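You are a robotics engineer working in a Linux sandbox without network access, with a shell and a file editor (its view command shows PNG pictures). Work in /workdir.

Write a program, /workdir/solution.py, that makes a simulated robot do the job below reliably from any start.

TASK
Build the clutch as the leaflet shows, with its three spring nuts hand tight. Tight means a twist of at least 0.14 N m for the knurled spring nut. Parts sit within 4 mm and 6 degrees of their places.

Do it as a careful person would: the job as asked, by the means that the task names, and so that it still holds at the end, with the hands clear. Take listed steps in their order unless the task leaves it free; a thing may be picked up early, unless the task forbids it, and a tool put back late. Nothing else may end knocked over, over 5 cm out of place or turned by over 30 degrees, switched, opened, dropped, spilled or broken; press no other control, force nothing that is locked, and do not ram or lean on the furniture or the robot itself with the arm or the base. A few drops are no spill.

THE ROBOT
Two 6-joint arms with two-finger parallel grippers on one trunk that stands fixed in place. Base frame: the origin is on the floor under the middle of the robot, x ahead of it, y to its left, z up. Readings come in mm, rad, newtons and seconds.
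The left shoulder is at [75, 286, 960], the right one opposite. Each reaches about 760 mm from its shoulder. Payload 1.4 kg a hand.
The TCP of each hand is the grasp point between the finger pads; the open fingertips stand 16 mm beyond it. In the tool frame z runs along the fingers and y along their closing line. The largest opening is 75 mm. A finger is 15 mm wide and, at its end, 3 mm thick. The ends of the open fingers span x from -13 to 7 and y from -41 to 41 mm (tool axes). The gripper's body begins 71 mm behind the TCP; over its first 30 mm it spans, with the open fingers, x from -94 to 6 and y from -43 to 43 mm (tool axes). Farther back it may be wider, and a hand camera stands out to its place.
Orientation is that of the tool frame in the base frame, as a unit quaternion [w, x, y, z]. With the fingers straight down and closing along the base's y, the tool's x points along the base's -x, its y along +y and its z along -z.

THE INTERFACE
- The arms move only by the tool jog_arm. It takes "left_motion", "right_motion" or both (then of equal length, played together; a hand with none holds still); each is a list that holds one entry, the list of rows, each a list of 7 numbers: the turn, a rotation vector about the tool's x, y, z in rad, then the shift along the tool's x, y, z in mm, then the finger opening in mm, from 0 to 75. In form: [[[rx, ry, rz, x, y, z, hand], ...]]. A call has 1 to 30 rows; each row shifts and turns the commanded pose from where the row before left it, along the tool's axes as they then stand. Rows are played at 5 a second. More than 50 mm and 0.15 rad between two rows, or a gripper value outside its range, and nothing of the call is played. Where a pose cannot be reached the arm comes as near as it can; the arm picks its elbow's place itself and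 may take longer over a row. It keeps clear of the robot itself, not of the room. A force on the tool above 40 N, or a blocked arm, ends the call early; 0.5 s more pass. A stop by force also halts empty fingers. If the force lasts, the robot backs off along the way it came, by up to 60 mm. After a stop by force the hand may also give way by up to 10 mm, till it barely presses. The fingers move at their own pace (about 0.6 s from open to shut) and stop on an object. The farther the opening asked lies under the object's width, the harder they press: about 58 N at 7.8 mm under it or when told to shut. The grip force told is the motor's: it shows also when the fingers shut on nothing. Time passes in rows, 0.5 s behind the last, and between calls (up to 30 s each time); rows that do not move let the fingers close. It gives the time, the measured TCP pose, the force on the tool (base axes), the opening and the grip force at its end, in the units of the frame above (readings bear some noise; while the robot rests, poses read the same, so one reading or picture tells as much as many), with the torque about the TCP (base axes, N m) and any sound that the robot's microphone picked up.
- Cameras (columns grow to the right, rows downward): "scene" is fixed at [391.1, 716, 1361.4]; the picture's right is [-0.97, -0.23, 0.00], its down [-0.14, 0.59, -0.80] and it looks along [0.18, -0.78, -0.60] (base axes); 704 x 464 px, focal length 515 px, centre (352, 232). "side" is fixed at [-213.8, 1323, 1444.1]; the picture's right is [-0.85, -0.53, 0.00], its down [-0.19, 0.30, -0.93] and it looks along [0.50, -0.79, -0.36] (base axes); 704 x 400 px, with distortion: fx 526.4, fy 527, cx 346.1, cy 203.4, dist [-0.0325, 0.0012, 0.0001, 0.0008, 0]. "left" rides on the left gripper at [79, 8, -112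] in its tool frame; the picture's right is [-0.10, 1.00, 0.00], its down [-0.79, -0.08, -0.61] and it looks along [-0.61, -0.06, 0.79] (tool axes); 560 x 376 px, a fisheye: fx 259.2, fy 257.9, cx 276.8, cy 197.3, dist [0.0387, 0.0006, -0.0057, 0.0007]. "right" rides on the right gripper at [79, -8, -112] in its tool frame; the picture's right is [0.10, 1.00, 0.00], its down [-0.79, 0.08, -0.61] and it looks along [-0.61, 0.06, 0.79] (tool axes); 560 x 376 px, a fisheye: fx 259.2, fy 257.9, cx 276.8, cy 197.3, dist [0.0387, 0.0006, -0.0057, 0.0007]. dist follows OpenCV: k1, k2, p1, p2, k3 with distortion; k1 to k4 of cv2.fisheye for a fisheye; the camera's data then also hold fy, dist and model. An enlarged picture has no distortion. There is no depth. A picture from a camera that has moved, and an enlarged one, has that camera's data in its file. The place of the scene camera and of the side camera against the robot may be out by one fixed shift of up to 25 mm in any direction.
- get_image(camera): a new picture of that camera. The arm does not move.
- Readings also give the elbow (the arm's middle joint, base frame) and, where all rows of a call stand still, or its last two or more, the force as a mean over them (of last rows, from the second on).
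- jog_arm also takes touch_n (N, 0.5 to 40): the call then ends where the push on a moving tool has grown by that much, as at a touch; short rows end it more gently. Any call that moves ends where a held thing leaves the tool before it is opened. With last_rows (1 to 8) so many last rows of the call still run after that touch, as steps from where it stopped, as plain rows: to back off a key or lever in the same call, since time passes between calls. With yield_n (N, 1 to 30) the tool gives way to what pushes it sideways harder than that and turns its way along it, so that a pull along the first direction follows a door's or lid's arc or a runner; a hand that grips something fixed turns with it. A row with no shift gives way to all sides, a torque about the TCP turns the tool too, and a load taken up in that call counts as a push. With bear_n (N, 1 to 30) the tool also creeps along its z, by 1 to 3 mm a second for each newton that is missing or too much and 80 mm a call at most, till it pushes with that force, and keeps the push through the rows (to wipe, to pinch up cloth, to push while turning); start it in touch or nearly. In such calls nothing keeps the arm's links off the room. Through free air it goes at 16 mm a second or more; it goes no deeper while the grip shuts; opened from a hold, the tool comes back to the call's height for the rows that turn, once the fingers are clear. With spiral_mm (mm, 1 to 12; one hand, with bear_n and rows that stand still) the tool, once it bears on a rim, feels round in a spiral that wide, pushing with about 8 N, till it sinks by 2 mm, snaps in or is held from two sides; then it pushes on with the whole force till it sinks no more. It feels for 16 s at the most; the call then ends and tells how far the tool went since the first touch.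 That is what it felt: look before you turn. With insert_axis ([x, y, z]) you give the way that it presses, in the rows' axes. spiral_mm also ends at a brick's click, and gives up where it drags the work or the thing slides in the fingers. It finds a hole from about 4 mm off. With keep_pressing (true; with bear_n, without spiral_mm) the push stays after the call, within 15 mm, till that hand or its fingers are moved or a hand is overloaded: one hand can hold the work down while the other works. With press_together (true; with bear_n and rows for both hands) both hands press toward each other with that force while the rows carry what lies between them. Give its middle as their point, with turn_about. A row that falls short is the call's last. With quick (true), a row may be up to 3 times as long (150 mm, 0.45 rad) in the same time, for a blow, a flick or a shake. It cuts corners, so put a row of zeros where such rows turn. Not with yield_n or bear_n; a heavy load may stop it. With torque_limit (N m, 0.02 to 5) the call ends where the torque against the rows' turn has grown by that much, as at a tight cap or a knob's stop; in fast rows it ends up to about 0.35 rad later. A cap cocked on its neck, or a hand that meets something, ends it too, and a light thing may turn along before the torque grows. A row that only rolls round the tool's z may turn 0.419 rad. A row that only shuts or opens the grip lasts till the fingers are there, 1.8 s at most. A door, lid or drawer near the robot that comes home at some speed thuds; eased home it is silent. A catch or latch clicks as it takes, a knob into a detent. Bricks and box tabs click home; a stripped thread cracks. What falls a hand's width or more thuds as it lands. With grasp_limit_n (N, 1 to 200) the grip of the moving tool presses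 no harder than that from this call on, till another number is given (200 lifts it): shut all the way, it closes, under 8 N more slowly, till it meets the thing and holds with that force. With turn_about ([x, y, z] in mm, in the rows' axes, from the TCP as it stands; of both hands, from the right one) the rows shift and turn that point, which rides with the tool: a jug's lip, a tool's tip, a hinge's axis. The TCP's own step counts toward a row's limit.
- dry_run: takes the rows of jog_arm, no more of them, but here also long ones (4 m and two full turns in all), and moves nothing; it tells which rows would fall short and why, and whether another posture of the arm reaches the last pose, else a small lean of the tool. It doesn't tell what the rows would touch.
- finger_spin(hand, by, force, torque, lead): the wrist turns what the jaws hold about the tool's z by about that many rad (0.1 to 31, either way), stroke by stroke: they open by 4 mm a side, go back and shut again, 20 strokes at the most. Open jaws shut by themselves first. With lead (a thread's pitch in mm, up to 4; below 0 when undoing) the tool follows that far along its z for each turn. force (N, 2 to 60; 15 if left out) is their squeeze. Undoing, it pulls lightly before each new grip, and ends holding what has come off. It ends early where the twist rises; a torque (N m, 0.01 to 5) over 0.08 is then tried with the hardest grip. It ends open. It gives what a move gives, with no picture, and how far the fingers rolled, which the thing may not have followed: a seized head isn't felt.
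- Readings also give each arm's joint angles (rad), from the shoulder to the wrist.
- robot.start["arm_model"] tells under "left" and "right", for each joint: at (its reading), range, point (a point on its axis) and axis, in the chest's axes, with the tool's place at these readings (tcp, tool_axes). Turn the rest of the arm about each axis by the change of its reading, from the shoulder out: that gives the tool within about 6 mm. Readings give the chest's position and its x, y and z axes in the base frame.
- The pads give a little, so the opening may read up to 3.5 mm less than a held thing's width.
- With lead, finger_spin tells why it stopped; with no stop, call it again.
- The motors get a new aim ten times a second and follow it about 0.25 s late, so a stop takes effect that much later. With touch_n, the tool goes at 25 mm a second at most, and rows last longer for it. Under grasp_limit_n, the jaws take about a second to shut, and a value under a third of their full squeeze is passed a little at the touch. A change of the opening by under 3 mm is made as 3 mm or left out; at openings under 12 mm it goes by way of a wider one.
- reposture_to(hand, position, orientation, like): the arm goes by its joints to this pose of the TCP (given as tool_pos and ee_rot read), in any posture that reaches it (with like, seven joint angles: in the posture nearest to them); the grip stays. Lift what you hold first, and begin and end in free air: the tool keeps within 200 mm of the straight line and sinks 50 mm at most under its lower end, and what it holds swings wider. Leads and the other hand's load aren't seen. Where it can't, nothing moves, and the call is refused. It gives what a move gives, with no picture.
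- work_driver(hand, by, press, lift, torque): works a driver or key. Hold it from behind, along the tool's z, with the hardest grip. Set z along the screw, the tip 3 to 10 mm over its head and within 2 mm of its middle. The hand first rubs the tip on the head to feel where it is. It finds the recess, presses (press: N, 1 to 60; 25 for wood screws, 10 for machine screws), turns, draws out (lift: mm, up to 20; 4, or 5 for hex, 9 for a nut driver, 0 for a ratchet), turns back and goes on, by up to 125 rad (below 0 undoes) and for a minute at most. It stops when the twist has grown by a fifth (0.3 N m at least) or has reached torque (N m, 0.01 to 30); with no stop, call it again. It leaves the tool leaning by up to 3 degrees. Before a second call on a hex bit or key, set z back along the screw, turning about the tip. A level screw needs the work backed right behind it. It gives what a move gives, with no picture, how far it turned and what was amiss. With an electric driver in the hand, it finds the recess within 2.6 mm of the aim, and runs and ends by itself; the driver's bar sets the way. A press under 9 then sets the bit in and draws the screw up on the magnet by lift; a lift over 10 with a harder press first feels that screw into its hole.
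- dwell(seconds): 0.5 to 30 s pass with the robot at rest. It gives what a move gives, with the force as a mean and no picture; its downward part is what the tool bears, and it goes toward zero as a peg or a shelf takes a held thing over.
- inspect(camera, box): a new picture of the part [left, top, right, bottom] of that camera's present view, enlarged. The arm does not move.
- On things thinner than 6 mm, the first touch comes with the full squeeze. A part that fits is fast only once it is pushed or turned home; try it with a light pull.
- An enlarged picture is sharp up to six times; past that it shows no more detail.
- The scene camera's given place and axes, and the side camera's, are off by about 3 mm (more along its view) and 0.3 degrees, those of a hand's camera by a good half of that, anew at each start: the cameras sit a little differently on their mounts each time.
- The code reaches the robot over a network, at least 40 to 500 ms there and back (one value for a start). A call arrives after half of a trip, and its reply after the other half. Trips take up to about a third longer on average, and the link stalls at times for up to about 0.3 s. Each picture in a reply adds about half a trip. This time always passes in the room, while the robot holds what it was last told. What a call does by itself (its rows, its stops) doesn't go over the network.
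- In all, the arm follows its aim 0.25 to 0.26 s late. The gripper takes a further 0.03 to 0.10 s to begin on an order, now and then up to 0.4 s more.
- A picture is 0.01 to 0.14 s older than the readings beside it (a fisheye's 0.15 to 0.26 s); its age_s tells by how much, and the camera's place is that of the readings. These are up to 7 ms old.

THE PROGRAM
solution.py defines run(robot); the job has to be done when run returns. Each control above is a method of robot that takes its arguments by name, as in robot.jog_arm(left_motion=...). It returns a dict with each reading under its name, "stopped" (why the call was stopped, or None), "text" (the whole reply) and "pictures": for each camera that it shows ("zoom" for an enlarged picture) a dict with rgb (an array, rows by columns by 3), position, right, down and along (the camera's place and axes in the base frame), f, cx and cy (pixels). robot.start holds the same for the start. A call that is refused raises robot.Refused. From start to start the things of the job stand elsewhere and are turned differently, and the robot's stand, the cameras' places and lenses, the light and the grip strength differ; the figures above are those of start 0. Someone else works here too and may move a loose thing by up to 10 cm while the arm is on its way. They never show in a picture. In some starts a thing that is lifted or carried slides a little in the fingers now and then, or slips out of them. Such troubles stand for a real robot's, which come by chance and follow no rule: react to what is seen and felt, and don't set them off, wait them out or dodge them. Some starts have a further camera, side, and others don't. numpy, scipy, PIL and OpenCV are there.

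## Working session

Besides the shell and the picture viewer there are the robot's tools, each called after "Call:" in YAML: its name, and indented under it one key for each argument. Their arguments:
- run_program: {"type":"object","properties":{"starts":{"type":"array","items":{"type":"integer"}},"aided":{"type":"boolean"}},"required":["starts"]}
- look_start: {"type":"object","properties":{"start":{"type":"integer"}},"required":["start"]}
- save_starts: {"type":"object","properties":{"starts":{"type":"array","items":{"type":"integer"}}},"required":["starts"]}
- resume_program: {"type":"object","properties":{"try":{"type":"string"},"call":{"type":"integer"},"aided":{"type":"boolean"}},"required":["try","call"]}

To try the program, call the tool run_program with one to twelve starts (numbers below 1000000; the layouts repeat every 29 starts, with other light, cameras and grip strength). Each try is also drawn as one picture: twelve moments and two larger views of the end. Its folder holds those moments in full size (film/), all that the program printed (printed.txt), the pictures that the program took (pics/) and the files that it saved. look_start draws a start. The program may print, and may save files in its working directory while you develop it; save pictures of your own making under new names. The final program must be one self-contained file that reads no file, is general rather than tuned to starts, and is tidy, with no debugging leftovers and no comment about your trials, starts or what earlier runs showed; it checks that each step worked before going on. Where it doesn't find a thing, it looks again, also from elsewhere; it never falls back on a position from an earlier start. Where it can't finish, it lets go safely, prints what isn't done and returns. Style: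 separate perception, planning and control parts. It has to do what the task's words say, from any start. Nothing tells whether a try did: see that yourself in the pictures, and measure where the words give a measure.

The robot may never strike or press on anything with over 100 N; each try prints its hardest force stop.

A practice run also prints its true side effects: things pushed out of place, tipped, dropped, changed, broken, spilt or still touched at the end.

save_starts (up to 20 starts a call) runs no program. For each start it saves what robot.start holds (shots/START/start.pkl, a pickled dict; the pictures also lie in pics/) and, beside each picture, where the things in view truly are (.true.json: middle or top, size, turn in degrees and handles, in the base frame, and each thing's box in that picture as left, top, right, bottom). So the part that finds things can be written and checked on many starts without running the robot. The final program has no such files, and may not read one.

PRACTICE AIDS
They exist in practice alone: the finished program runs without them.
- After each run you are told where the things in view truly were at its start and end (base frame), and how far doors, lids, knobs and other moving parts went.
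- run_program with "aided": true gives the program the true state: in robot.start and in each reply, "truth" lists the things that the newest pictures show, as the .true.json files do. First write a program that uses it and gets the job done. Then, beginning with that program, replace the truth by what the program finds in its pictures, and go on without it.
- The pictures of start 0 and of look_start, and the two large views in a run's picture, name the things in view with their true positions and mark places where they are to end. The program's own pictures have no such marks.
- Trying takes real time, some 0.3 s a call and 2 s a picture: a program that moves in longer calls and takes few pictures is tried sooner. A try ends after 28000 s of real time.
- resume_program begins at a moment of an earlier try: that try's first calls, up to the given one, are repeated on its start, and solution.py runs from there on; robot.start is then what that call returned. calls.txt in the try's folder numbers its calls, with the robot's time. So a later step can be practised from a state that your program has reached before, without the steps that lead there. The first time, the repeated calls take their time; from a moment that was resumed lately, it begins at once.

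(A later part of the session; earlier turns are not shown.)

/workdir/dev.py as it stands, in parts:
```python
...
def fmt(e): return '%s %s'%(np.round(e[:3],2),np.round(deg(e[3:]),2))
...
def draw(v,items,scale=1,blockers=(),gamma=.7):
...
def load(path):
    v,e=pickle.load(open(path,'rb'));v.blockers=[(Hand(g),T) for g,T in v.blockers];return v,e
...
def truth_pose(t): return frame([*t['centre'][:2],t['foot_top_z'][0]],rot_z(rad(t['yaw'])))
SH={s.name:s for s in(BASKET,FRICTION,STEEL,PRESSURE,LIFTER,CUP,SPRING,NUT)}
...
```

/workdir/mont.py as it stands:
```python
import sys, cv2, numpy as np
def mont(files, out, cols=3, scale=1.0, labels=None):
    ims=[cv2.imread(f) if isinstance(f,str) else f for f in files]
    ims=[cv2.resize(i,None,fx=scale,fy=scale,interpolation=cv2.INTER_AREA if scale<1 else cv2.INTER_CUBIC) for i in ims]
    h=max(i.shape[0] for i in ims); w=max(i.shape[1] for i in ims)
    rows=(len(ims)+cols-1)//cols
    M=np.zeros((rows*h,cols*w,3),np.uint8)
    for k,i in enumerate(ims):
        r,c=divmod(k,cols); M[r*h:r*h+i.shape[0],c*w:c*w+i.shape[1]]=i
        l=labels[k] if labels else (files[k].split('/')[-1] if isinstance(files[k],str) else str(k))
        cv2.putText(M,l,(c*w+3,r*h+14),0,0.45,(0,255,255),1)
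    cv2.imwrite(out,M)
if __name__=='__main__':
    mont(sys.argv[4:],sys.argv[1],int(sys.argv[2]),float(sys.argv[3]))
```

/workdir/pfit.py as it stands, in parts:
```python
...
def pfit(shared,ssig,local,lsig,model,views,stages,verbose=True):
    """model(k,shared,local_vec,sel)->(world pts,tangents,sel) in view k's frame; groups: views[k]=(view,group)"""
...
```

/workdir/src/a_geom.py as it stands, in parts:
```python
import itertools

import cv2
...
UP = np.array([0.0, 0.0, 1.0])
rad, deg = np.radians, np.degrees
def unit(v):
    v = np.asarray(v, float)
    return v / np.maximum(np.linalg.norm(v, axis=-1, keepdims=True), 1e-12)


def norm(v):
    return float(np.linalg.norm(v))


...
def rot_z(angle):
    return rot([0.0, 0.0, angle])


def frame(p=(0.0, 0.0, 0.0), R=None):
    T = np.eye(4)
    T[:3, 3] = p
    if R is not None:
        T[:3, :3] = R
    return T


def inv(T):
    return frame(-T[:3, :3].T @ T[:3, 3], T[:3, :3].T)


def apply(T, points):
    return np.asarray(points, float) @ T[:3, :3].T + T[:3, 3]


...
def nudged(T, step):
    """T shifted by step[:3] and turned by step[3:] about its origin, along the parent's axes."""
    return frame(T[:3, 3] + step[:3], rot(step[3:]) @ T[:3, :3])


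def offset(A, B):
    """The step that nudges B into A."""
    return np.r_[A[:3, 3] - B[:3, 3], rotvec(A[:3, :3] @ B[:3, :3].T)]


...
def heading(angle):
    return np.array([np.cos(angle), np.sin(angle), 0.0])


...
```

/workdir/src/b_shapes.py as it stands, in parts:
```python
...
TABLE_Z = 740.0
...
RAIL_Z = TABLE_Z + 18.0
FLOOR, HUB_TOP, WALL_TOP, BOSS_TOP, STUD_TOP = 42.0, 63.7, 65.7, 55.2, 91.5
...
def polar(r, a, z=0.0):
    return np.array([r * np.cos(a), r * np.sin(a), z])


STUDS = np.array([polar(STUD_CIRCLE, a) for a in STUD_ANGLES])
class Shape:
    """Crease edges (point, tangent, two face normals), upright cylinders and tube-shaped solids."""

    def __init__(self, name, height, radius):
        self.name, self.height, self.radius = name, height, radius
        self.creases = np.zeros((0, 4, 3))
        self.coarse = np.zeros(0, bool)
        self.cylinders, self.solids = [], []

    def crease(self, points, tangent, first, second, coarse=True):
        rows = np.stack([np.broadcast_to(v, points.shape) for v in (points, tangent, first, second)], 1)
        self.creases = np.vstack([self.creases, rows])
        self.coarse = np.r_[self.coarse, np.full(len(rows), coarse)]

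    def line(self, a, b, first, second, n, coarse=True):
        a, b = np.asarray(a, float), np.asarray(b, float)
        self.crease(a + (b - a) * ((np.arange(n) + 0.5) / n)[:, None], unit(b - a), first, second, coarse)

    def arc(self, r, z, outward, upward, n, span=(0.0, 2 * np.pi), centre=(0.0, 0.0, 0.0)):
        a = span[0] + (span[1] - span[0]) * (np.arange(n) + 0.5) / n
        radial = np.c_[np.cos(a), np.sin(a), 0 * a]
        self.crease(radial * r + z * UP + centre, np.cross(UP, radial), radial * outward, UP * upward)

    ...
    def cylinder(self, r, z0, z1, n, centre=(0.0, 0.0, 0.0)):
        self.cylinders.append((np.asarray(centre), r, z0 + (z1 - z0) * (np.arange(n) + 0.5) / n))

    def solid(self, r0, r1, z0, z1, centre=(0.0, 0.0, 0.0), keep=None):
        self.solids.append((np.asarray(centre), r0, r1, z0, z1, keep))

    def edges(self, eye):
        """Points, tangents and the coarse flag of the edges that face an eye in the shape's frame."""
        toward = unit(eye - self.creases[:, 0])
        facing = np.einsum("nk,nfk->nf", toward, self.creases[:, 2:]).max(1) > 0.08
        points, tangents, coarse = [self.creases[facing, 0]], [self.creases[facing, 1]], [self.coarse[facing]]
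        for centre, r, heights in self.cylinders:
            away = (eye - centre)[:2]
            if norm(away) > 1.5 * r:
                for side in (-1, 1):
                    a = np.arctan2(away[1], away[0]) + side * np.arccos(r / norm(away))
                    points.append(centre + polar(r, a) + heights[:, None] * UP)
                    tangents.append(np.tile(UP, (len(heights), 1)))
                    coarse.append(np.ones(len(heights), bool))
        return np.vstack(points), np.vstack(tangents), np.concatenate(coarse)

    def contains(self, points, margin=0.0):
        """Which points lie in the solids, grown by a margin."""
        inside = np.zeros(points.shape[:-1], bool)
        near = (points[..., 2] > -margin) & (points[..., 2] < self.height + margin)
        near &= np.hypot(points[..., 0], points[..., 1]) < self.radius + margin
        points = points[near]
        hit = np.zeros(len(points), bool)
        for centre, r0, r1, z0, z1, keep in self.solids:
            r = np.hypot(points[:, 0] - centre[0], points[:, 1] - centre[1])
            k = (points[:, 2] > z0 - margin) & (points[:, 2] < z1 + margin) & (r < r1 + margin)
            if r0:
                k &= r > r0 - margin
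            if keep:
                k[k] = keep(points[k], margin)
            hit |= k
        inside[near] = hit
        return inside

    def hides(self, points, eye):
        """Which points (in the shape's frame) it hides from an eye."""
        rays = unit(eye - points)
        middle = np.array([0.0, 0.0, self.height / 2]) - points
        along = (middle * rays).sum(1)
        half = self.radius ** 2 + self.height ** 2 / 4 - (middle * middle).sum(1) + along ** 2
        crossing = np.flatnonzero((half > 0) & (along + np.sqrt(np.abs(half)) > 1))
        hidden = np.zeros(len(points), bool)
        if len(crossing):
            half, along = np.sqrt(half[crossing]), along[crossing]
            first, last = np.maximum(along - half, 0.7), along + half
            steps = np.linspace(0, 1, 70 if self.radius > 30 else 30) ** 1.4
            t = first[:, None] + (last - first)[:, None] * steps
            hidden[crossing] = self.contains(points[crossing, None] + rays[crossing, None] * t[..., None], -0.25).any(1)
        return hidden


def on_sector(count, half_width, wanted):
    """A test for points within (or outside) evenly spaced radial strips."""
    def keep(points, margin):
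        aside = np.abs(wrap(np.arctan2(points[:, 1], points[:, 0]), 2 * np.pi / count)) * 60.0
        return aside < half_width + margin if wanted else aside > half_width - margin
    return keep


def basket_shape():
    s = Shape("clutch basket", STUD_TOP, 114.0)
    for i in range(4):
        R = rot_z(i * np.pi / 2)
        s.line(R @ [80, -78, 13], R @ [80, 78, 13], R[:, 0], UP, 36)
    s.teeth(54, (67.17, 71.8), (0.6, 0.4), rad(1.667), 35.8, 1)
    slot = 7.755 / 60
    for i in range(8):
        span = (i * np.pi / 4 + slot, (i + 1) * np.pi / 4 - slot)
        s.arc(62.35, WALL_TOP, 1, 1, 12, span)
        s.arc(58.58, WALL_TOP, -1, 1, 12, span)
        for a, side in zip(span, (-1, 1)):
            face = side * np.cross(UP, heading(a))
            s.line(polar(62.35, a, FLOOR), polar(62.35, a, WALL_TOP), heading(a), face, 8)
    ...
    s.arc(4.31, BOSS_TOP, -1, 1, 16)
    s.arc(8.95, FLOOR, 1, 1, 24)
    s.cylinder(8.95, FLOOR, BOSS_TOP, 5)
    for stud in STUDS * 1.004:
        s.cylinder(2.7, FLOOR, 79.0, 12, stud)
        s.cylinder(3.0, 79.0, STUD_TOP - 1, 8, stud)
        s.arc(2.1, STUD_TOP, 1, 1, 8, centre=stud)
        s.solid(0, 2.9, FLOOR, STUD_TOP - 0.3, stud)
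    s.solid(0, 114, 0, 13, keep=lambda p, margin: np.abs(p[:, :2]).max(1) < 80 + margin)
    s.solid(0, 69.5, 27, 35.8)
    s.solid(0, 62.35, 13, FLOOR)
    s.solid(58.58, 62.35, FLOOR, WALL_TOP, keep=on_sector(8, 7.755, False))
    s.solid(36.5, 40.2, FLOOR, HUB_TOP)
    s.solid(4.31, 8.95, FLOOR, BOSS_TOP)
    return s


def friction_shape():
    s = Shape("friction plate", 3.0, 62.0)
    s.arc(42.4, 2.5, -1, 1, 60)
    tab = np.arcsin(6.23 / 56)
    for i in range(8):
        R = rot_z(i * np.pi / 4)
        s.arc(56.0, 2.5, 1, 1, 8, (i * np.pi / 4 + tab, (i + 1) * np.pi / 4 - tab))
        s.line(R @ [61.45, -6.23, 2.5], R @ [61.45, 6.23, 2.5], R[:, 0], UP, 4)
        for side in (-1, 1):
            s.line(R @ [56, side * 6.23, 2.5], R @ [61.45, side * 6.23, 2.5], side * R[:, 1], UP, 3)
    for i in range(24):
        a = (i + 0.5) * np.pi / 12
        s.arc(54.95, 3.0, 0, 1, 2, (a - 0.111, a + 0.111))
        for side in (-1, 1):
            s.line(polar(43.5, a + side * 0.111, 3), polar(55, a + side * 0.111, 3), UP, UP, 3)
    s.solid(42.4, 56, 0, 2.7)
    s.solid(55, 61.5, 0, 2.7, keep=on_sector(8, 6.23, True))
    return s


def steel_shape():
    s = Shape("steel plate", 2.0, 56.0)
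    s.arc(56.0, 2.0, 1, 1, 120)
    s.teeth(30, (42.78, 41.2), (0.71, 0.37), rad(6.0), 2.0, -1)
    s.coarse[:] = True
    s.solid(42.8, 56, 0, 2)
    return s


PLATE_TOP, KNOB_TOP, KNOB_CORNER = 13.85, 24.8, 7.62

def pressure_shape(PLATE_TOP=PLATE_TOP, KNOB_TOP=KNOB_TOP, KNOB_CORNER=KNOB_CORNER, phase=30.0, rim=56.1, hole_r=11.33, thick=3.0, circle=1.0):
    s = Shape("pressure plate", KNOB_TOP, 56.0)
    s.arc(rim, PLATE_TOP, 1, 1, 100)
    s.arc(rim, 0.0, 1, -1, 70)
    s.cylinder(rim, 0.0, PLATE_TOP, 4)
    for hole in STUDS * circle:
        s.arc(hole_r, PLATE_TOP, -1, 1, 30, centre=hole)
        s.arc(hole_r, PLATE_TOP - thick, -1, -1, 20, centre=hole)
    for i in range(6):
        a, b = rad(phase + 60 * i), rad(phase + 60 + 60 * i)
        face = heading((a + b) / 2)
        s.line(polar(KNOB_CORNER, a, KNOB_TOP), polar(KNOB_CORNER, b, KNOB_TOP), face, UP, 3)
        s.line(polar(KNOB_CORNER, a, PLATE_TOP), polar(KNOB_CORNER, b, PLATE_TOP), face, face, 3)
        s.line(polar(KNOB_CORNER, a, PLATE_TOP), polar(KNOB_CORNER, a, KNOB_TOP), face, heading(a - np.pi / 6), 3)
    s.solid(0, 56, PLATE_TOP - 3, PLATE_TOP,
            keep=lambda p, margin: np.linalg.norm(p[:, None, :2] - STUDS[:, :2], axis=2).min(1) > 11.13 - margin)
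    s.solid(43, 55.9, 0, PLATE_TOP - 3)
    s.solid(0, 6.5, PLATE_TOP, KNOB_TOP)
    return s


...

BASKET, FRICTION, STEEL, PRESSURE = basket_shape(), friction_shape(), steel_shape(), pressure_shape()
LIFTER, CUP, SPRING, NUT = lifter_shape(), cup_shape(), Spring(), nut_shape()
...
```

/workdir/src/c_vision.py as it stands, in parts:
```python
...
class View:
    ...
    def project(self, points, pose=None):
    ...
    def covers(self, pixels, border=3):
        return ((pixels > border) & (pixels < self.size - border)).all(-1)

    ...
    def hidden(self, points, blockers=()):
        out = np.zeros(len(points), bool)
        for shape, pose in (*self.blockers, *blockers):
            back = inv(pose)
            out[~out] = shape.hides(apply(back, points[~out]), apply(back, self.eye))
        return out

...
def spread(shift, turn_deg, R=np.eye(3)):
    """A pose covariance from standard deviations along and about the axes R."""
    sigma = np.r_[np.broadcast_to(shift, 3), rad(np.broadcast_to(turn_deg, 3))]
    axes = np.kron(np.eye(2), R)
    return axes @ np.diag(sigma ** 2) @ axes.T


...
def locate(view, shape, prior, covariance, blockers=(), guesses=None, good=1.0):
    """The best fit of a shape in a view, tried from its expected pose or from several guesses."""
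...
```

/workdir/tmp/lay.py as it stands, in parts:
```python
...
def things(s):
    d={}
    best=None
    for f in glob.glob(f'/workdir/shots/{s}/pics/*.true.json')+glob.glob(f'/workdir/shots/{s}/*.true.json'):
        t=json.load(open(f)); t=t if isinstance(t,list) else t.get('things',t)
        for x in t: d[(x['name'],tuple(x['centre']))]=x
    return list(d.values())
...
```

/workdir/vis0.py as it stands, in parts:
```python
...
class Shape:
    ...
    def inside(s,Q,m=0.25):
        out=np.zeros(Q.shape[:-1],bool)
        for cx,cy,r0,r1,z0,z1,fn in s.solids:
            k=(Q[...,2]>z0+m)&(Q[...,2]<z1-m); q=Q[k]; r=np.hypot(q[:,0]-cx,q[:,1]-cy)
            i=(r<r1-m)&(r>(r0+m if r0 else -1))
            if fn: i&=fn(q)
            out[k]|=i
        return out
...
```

```bash
cd /workdir
for r in 014 015; do grep -v '!!' runs/$r*/log.txt | sed -n '7,24p' | cut -c1-200; done; python3 mont.py tmp/m.png 5 0.6 runs/014*/dbg/0{08,09,10,11,12}*
```

```text
5 right clutch basket q 0.73 969 innov [-2.92  0.03 -2.3 ] [ 1.59  1.86 -2.63] now [502.1 -14.1 740. ] tilt 0.0 yaw -84.3
6 right clutch basket q 0.75 924 innov [0.4  0.19 0.28] [ 0.05  0.02 -0.18] now [502.1 -14.1 740. ] tilt 0.0 yaw -84.4
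7 right clutch basket q 0.71 942 innov [0.41 1.9  0.83] [ 0.1  -0.07 -0.1 ] now [502.1 -14.1 740. ] tilt 0.0 yaw -84.3
8 right knurled spring nut q 0.67 122 innov [-5.78 -4.3   1.99] [-0.06  0.22 -0.17] now [ 428.7 -166.5  749. ] tilt 0.0 yaw -90.0
9 right knurled spring nut q 0.61 122 innov [-1.55 -0.46  1.38] [-0.05  0.06 -0.02] now [ 428.5 -166.6  749.1] tilt 0.0 yaw -90.0
  settle 1 [ 1.  -0.3  0.1] [-0.7 -0.6 -0.4] [ 0.1 -0.   0.2]
10 right knurled spring nut q 0.58 126 innov [-0.48  0.94 -0.4 ] [-0.24  0.4   0.06] now [ 428.5 -166.3  749.1] tilt 0.1 yaw -90.0
  settle 3 [-0.6 -0.4 -6.3] [ 0.3 -0.   0.7] [-0.1 -0.3  0.1]
11 right knurled spring nut q 0.60 127 innov [-1.4  -1.09  0.94] [-0.01  0.01 -0.03] now [ 428.5 -166.4  749.1] tilt 0.1 yaw -90.0
grip 17.80 14.20 tool err [-0.07 -0.79  0.97] [-0.03 -0.23  0.04]
in hand [ 5.22 -0.74 16.24] [133.71 -93.64 -29.57]
lifted 17.80 14.20 [ 0.  -0.2 -0.8]
12 right knurled spring nut q 0.70 87 innov [ 3.05  1.81 -1.78] [-0.23 -0.07 -0.05] now [ 426.4 -166.4  794.8] tilt 0.6 yaw -90.1
in hand [ 4.   -0.18 17.18] [133.89 -93.76 -29.56]
13 left clutch basket q 0.75 888 innov [-1.34 -1.49 -0.75] [ 0.08 -0.09 -0.29] now [502.7 -13.5 740. ] tilt 0.0 yaw -84.2
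14 right clutch basket q 0.74 927 innov [-0.62  0.5  -0.18] [ 0.07 -0.1   0.05] now [502.7 -13.5 740. ] tilt 0.0 yaw -84.2
15 left knurled spring nut q 0.72 58 innov [ 3.02  2.12 -2.57] [-0.49  0.1  -0.  ] now [495.5 -34.2 854. ] tilt 0.2 yaw -78.8
16 right knurled spring nut q 0.66 86 innov [ 0.22  0.2  -0.16] [ 0.09 -0.11  0.  ] now [495.5 -34.1 854. ] tilt 0.1 yaw -78.8
5 right clutch basket q 0.74 973 innov [-3.03  0.36 -2.13] [ 1.71  1.9  -2.58] now [502.1 -14.1 740. ] tilt 0.0 yaw -84.3
6 right clutch basket q 0.75 919 innov [ 1.03 -0.89 -0.29] [-0.01  0.02 -0.31] now [502.1 -14.1 740. ] tilt 0.0 yaw -84.4
7 right clutch basket q 0.71 938 innov [0.52 1.95 1.46] [ 0.14 -0.13 -0.17] now [502.1 -14.1 740. ] tilt 0.0 yaw -84.3
8 right knurled spring nut q 0.63 125 innov [-6.31 -3.83  0.82] [-0.44  0.54 -0.14] now [ 428.9 -166.1  749. ] tilt 0.1 yaw -90.0
9 right knurled spring nut q 0.61 129 innov [-0.69 -0.43  0.33] [-0.14  0.26 -0.01] now [ 428.9 -166.1  749. ] tilt 0.1 yaw -90.0
  settle 1 [ 0.9 -1.4  0.6] [ 0.4 -0.2  0.6] [-0.   0.   0.1]
10 right knurled spring nut q 0.60 131 innov [ 0.98  0.79 -1.  ] [-0.26  0.03  0.03] now [ 428.9 -165.9  749. ] tilt 0.1 yaw -90.0
  settle 2 [-0.4 -0.6 -6.4] [0.3 0.3 0.2] [ 0.2  0.  -0.1]
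11 right knurled spring nut q 0.65 132 innov [ 1.99  0.92 -1.13] [0.26 0.04 0.  ] now [ 429.  -165.9  749. ] tilt 0.1 yaw -90.0
grip 17.80 15.50 tool err [-0.63  0.29 -0.38] [-0.08 -0.11 -0.04]
in hand [ 7.19  0.45 16.59] [127.14 -88.94 -40.19]
lifted 17.80 15.30 [ 0.6  0.2 -0.5]
12 right knurled spring nut q 0.77 95 innov [ 1.79  0.21 -0.7 ] [ 0.12 -0.09  0.02] now [ 425.  -167.4  793.2] tilt 0.9 yaw -90.0
in hand [ 6.7  -0.03 17.13] [127.21 -89.   -39.93]
13 left clutch basket q 0.76 882 innov [-0.6  -0.74 -0.55] [ 0.15 -0.11 -0.23] now [502.5 -13.7 740. ] tilt 0.0 yaw -84.3
14 right clutch basket q 0.74 933 innov [-1.16  1.8  -0.3 ] [0.01 0.06 0.12] now [502.5 -13.6 740. ] tilt 0.0 yaw -84.2
15 left knurled spring nut q 0.72 67 innov [ 0.53  0.94 -0.58] [-0.47 -0.58 -0.17] now [494.  -36.5 854.6] tilt 0.9 yaw -49.4
16 right knurled spring nut q 0.77 94 innov [ 0.23  0.53 -0.26] [0.19 0.25 0.08] now [494.  -36.4 854.6] tilt 0.7 yaw -49.3
```

View /workdir/tmp/m.png

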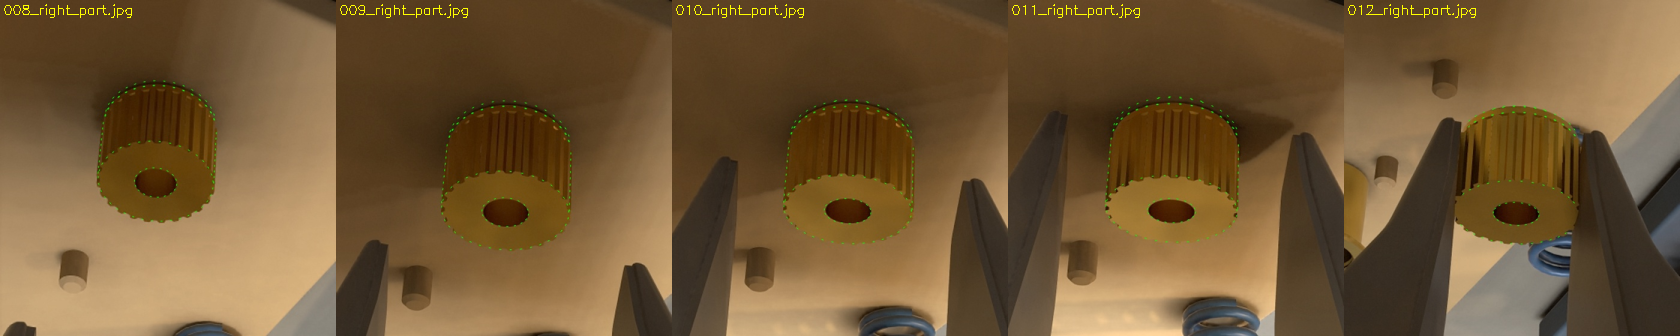

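```bash
cd /workdir && cp -r src tmp/src_old && python3 - <<'E'
import re
s=open('src/b_shapes.py').read()
s=s.replace('''    """Crease edges (point, tangent, two face normals), upright cylinders and tube-shaped solids."""

    def __init__(self, name, height, radius):
        self.name, self.height, self.radius = name, height, radius
        self.creases = np.zeros((0, 4, 3))
        self.coarse = np.zeros(0, bool)
        self.cylinders, self.solids = [], []
''','''    """Crease edges (point, tangent, two face normals), upright cylinders, and solid tubes and boxes.

    It looks the same after a turn by its period about z; a round shape has the period 0."""

    def __init__(self, name, height, radius, period=0.0):
        self.name, self.height, self.radius, self.period = name, height, radius, period
        self.creases = np.zeros((0, 4, 3))
        self.coarse = np.zeros(0, bool)
        self.cylinders, self.solids, self.boxes = [], [], []
''')
s=s.replace('''    def edges(self, eye):
        """Points, tangents and the coarse flag''','''    def box(self, centre, half_x, half_y, z0, z1, spacing):
        middle, half = np.array([*centre, (z0 + z1) / 2]), np.array([half_x, half_y, (z1 - z0) / 2])
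        self.boxes.append((middle, half))
        corners = middle + half * [(1, -1, 1), (1, 1, 1), (-1, 1, 1), (-1, -1, 1)]
        for a, b in zip(corners, np.roll(corners, -1, 0)):
            self.line(a, b, np.cross(unit(b - a), UP), UP, int(np.ceil(norm(b - a) / spacing)))

    def edges(self, eye):
        """Points, tangents and the coarse flag''')
s=s.replace('''            hit |= k
        inside[near] = hit
        return inside
''','''            hit |= k
        for middle, half in self.boxes:
            hit |= (np.abs(points - middle) < half + margin).all(1)
        inside[near] = hit
        return inside

    def distance(self, points):
        """How far points lie outside the solids, whose slots and small holes count as filled."""
        out = np.full(len(points), np.inf)
        for centre, r0, r1, z0, z1, _ in self.solids:
            r = np.hypot(points[:, 0] - centre[0], points[:, 1] - centre[1])
            aside = np.maximum(r - r1, r0 - r) if r0 > 20 else r - r1
            out = np.minimum(out, np.maximum(aside, np.maximum(points[:, 2] - z1, z0 - points[:, 2])))
        for middle, half in self.boxes:
            out = np.minimum(out, (np.abs(points - middle) - half).max(1))
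        return out

    @functools.cached_property
    def cloud(self):
        """Points on the rims and sides of the solids."""
        points = []
        for centre, r0, r1, z0, z1, _ in self.solids:
            levels = np.linspace(z1, z0, 2 + int((z1 - z0) / 4)) if r1 < 20 else [z1] if z0 else [z1, z0]
            for r, z in itertools.product([r0, r1] if r0 > 20 else [r1], levels):
                a = np.linspace(0, 2 * np.pi, 5 + int(1.6 * r), endpoint=False)
                points.append(centre + np.c_[r * np.cos(a), r * np.sin(a), z + 0 * a])
        for middle, half in self.boxes:
            corners = middle + half * [(1, -1, 1), (1, 1, 1), (-1, 1, 1), (-1, -1, 1)]
            for a, b in zip(corners, np.roll(corners, -1, 0)):
                points.append(np.linspace(a, b, int(norm(b - a) / 4) + 1, endpoint=False))
        return np.vstack(points)

    def middle(self, pose):
        return apply(pose, [0.0, 0.0, self.height / 2])

    def bounds(self, pose):
        """Points on the two end rims of the cylinder that holds the shape."""
        return apply(pose, [polar(self.radius, a, z) for a in np.arange(16) * np.pi / 8 for z in (0.0, self.height)])
''')
s=s.replace('''Shape("clutch basket", STUD_TOP, 114.0)
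    for i in range(4):
        R = rot_z(i * np.pi / 2)
        s.line(R @ [80, -78, 13], R @ [80, 78, 13], R[:, 0], UP, 36)
''','''Shape("clutch basket", STUD_TOP, 114.0, 2 * np.pi)
    s.box((0, 0), 80, 80, 0, 13, 4.4)
''')
s=s.replace('''    s.solid(0, 114, 0, 13, keep=lambda p, margin: np.abs(p[:, :2]).max(1) < 80 + margin)
''','')
s=s.replace('Shape("friction plate", 3.0, 62.0)','Shape("friction plate", 3.0, 62.0, rad(45))').replace('Shape("steel plate", 2.0, 56.0)','Shape("steel plate", 2.0, 56.0, rad(12))')
a=s.index('PLATE_TOP, KNOB_TOP, KNOB_CORNER = ');b=s.index('    s.solid(0, 56, PLATE_TOP - 3')
s=s[:a]+'''PLATE_TOP, KNOB_TOP, KNOB_RADIUS = 13.85, 24.8, 7.62


def pressure_shape():
    s = Shape("pressure plate", KNOB_TOP, 56.0, rad(120))
    s.arc(56.1, PLATE_TOP, 1, 1, 100)
    s.arc(56.1, 0.0, 1, -1, 70)
    s.cylinder(56.1, 0.0, PLATE_TOP, 4)
    for hole in STUDS:
        s.arc(11.33, PLATE_TOP, -1, 1, 30, centre=hole)
        s.arc(11.33, PLATE_TOP - 3, -1, -1, 20, centre=hole)
    for i in range(6):
        a, b = rad(30 + 60 * i), rad(90 + 60 * i)
        face = heading((a + b) / 2)
        s.line(polar(KNOB_RADIUS, a, KNOB_TOP), polar(KNOB_RADIUS, b, KNOB_TOP), face, UP, 3)
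        s.line(polar(KNOB_RADIUS, a, PLATE_TOP), polar(KNOB_RADIUS, b, PLATE_TOP), face, face, 3)
        s.line(polar(KNOB_RADIUS, a, PLATE_TOP), polar(KNOB_RADIUS, a, KNOB_TOP), face, heading(a - np.pi / 6), 3)
'''+s[b:]
s=s.replace('''BASKET, FRICTION, STEEL, PRESSURE = basket_shape()''','''class Tray(Shape):
    """A square board with a pair of rails at each rest for a plate, and with pegs."""

    def __init__(self, name, period, rests, pegs, half=145.0, apart=31.0, wide=3.75, long=55.0):
        super().__init__(name, 20.0, 206.0, period)
        self.half, self.rests = half, np.array([(x, y, RAIL_Z - TABLE_Z) for x, y in rests])
        self.box((0, 0), half, half, 0, 9, 4.0)
        for (x, y), side in itertools.product(rests, (-1, 1)):
            self.box((x, y + side * apart), long, wide, 9, 18, 5.0)
        for x, y, r, top in pegs:
            self.arc(r, top, 1, 1, int(3 * r), centre=(x, y, 0))
            self.cylinder(r, 9, top, 3, (x, y, 0))
            self.solid(0, r, 9, top, (x, y, 0))

    def hides(self, points, eye):
        return np.zeros(len(points), bool)


PLATE_TRAY = Tray("plate tray", np.pi, list(itertools.product((-75, 75), (-75, 75))), [])
PARTS_TRAY = Tray("parts tray", 2 * np.pi, [(80, 75), (80, -75)],
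                  [(x, y, 2.5, 16) for x in (-110, -70, -30) for y in (100, 40, -20)] + [(-70, -107, 9.5, 19)])
BASKET, FRICTION, STEEL, PRESSURE = basket_shape()''')
open('src/b_shapes.py','w').write(s)
s=open('src/a_geom.py').read()
s=s.replace('import itertools\n','import functools\nimport itertools\n')
open('src/a_geom.py','w').write(s)
E
cat > g7.py <<'E'
from pfit import *
from mont import mont
import functools
ims=[]
def parts(p):
    half,apart,wide,long,rx,ry,px,dx,py,dy,pr,pt,hx,hy,hr,ht=p
    return Tray('t',0,[(rx,ry),(rx,-ry)],[(px+i*dx,py-j*dy,pr,pt) for i in range(3) for j in range(3)]+[(hx,hy,hr,ht)],half,apart,wide,long)
def plates(p):
    half,apart,wide,long,rx,ry=p
    return Tray('t',0,list(itertools.product((-rx,rx),(-ry,ry))),[],half,apart,wide,long)
for build,p0,sig,names in((parts,[145,31,3.75,54,80,75,-110,40,100,60,2.5,16,-70,-107,9.5,19],[1,1,.5,.3,2,1,2,1,2,1,.1,1,2,2,.1,1],['right0','right1','right2','right3']),(plates,[145,31,3.75,54,75,75],[1,1,.5,.3,.01,.01],['left0'])):
    vs=[];T0=[];B=[]
    for s in (15,3,20):
        sys.path.insert(0,'tmp');from lay import things
        tr=things(s);b=[t for t in tr if t['name']=='clutch basket'][0]
        rings=[t for t in tr if t['name'] in('friction plate','steel plate')]
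        if build is parts:
            f=[t for t in rings if t['centre'][1]<b['centre'][1]][0];R=rot_z(rad(f['yaw']+90));T=frame(np.r_[f['centre'][:2],740]-R@[80,75,0],R)
        else:
            f=[t for t in rings if t['centre'][1]>b['centre'][1]];T=frame(np.r_[np.mean([t['centre'] for t in f],0)[:2],740],rot_z(rad(f[0]['yaw']+90)))
        for n in names:
            try: v,_=load(f'runs/017_start{s}/views/{n}.pkl')
            except FileNotFoundError: continue
            v.blockers+=[(SH[t['name']],truth_pose(t)) for t in tr]
            f=locate(v,build(p0),T,spread(4,.5));print(s,n,f.quality,f.count,fmt(offset(f.pose,T)));vs.append(v);T0.append(f.pose)
    cached=functools.lru_cache(200)(build);S0=build(p0)
    def model(k,sh,lo,sel):
        S=cached(tuple(sh));P=nudged(T0[k],lo);v=vs[k]
        if len(S.creases)!=len(S0.creases):
            raise Exception('count')
        pts,tg,_=S.edges(apply(inv(T0[k]),v.eye));w=apply(P,pts);t=tg@P[:3,:3].T
        if sel is None: sel=np.flatnonzero(v.covers(v.project(w))&(np.linalg.norm(np.cross(t,unit(w-v.eye)),axis=1)>.25)&~v.hidden(w,[]))
        return w[sel],t[sel],sel
    _line=Shape.line
    Shape.line=lambda self,a,b,f,g,n,coarse=True:_line(self,a,b,f,g,72 if n>40 else 22 if n>10 else 2,coarse)
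    S0=build(p0)
    sh,lo,sd,Q=pfit(p0,sig,np.zeros((len(vs),6)),[2]*3+[.005]*3,model,[(v,i) for i,v in enumerate(vs)],[(10,1.5,4),(10,1.5,3),(6,1.2,2.2),(4,1,1.3),(3,1,.9)],False)
    print(sh,sd,Q)
    for k in range(min(4,len(vs))):ims.append(draw(vs[k],[(build(sh),nudged(T0[k],lo[k]))]))
mont(ims[:6],'tmp/m.png',3,1.0)
E
python3 g7.py
```

```text
15 right0 0.6072121845701024 180 [ 2.87 -2.67 -1.32] [-0.14  0.1   0.02]
15 right1 0.5611455397648009 184 [-1.46 -2.04 -3.29] [-0.42  0.07  0.21]
15 right2 0.6678830814748717 191 [-2.6  -2.42  1.35] [-0.45  0.03 -0.18]
15 right3 0.5968187662448401 273 [ 2.63 -1.56 -1.22] [-0.15 -0.01  0.03]
3 right0 0.6502371660603216 208 [ 3.38 -2.43 -0.19] [ 0.04  0.19 -0.25]
3 right1 0.5883087767164559 227 [ 3.27 -2.75 -3.88] [ 0.1  -0.02 -0.09]
3 right2 0.5683034813325762 267 [ 0.02 -2.66  1.15] [-0.35 -0.39 -0.85]
3 right3 0.6879133094169925 235 [-1.09  0.26  0.57] [-0.58 -1.36 -0.35]
[ 144.46   31.02    3.85   54.13   80.4    74.71 -113.74   40.16   99.44   60.08    2.45   16.01  -72.43 -105.      9.43   19.76] [0.27 0.1  0.08 0.22 0.31 0.19 0.27 0.14 0.27 0.17 0.04 0.52 0.38 0.26 0.06 0.77] [0.72 0.61 0.74 0.73 0.69 0.68 0.61 0.73]
15 left0 0.7651252995430684 478 [-3.56  4.76 -2.37] [0.49 0.14 0.17]
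3 left0 0.7750594281107072 538 [-1.16  2.2  -2.21] [0.33 0.05 0.08]
20 left0 0.7733442417049554 519 [-0.57  1.6  -1.42] [ 0.29  0.09 -0.29]Traceback (most recent call last):
  File "/workdir/g7.py", line 36, in <module>
    S0=build(p0)
  File "/workdir/g7.py", line 10, in plates
    return Tray('t',0,list(itertools.product((-rx,rx),(-ry,ry))),[],half,apart,wide,long)
  File "/workdir/src/b_shapes.py", line 321, in __init__
    self.box((0, 0), half, half, 0, 9, 4.0)
    ~~~~~~~~^^^^^^^^^^^^^^^^^^^^^^^^^^^^^^^
  File "/workdir/src/b_shapes.py", line 67, in box
    self.line(a, b, np.cross(unit(b - a), UP), UP, int(np.ceil(norm(b - a) / spacing)))
    ~~~~~~~~~^^^^^^^^^^^^^^^^^^^^^^^^^^^^^^^^^^^^^^^^^^^^^^^^^^^^^^^^^^^^^^^^^^^^^^^^^^
  File "/workdir/g7.py", line 35, in <lambda>
    Shape.line=lambda self,a,b,f,g,n,coarse=True:_line(self,a,b,f,g,72 if n>40 else 22 if n>10 else 2,coarse)
                                                 ~~~~~^^^^^^^^^^^^^^^^^^^^^^^^^^^^^^^^^^^^^^^^^^^^^^^^^^^^^^^
  File "/workdir/g7.py", line 35, in <lambda>
    Shape.line=lambda self,a,b,f,g,n,coarse=True:_line(self,a,b,f,g,72 if n>40 else 22 if n>10 else 2,coarse)
                                                 ~~~~~^^^^^^^^^^^^^^^^^^^^^^^^^^^^^^^^^^^^^^^^^^^^^^^^^^^^^^^
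  File "/workdir/g7.py", line 35, in <lambda>
    Shape.line=lambda self,a,b,f,g,n,coarse=True:_line(self,a,b,f,g,72 if n>40 else 22 if n>10 else 2,coarse)
                                                 ~~~~~^^^^^^^^^^^^^^^^^^^^^^^^^^^^^^^^^^^^^^^^^^^^^^^^^^^^^^^
  [Previous line repeated 993 more times]
RecursionError: maximum recursion depth exceeded
```

```bash
cd /workdir && sed -i 's/^    _line=Shape.line$//; s/^ims=\[\]/ims=[];_line=Shape.line/; s/\[145,31,3.75,54,80,75,-110,40,100,60,2.5,16,-70,-107,9.5,19\],\[1,1,.5,.3,2,1,2,1,2,1,.1,1,2,2,.1,1\]/[144.5,31,3.75,54,75,75,-115,40,100,60,2.5,16,-75,-105,9.5,20],[1,1,.5,3,2,1,2,1,2,1,.1,1,2,2,.1,2]/; s/\[80,75,0\]/[75,75,0]/; s/\[1,1,.5,.3,.01,.01\]/[1,1,.5,3,.01,.01]/' g7.py && python3 g7.py | cut -c1-260
```

```text
15 right0 0.7390322394468868 174 [-2.85 -2.42 -0.1 ] [-0.05  0.04  0.06]
15 right1 0.6646891985912503 187 [-5.18 -3.66 -6.97] [-0.07 -0.04  0.14]
15 right2 0.7515011939812398 192 [-2.   -3.67 -2.78] [-0.36  0.15 -0.13]
15 right3 0.7506747124860507 264 [-2.02 -1.24 -1.35] [-0.03 -0.06 -0.02]
3 right0 0.7350407747467759 213 [-2.31 -2.35  0.81] [ 0.09  0.2  -0.25]
3 right1 0.7062318096591408 235 [-2.81 -2.94 -2.51] [-0.17  0.33 -0.18]
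3 right2 0.6350958165854742 267 [-0.99 -3.47 -1.51] [-0.31 -0.15 -0.25]
3 right3 0.7609121646790334 223 [-2.1   0.25  0.14] [-0.06 -0.07 -0.06]
[ 144.28   31.      3.87   54.87   79.31   74.72 -114.91   39.72   99.49   59.62    2.38   16.63  -74.53 -104.6     9.55   17.61] [0.28 0.1  0.08 0.32 0.34 0.19 0.27 0.14 0.27 0.17 0.04 0.52 0.49 0.28 0.07 1.08] [0.75 0.65 0.74 0.74 0.71 0.6  0.62 0.74]
15 left0 0.7651252995430684 478 [-3.56  4.76 -2.37] [0.49 0.14 0.17]
3 left0 0.7750594281107072 538 [-1.16  2.2  -2.21] [0.33 0.05 0.08]
20 left0 0.7733442417049554 519 [-0.57  1.6  -1.42] [ 0.29  0.09 -0.29]
[144.79  31.11   3.92  49.78  75.    75.  ] [0.12 0.06 0.06 0.17 0.01 0.01] [0.79 0.82 0.82]
```

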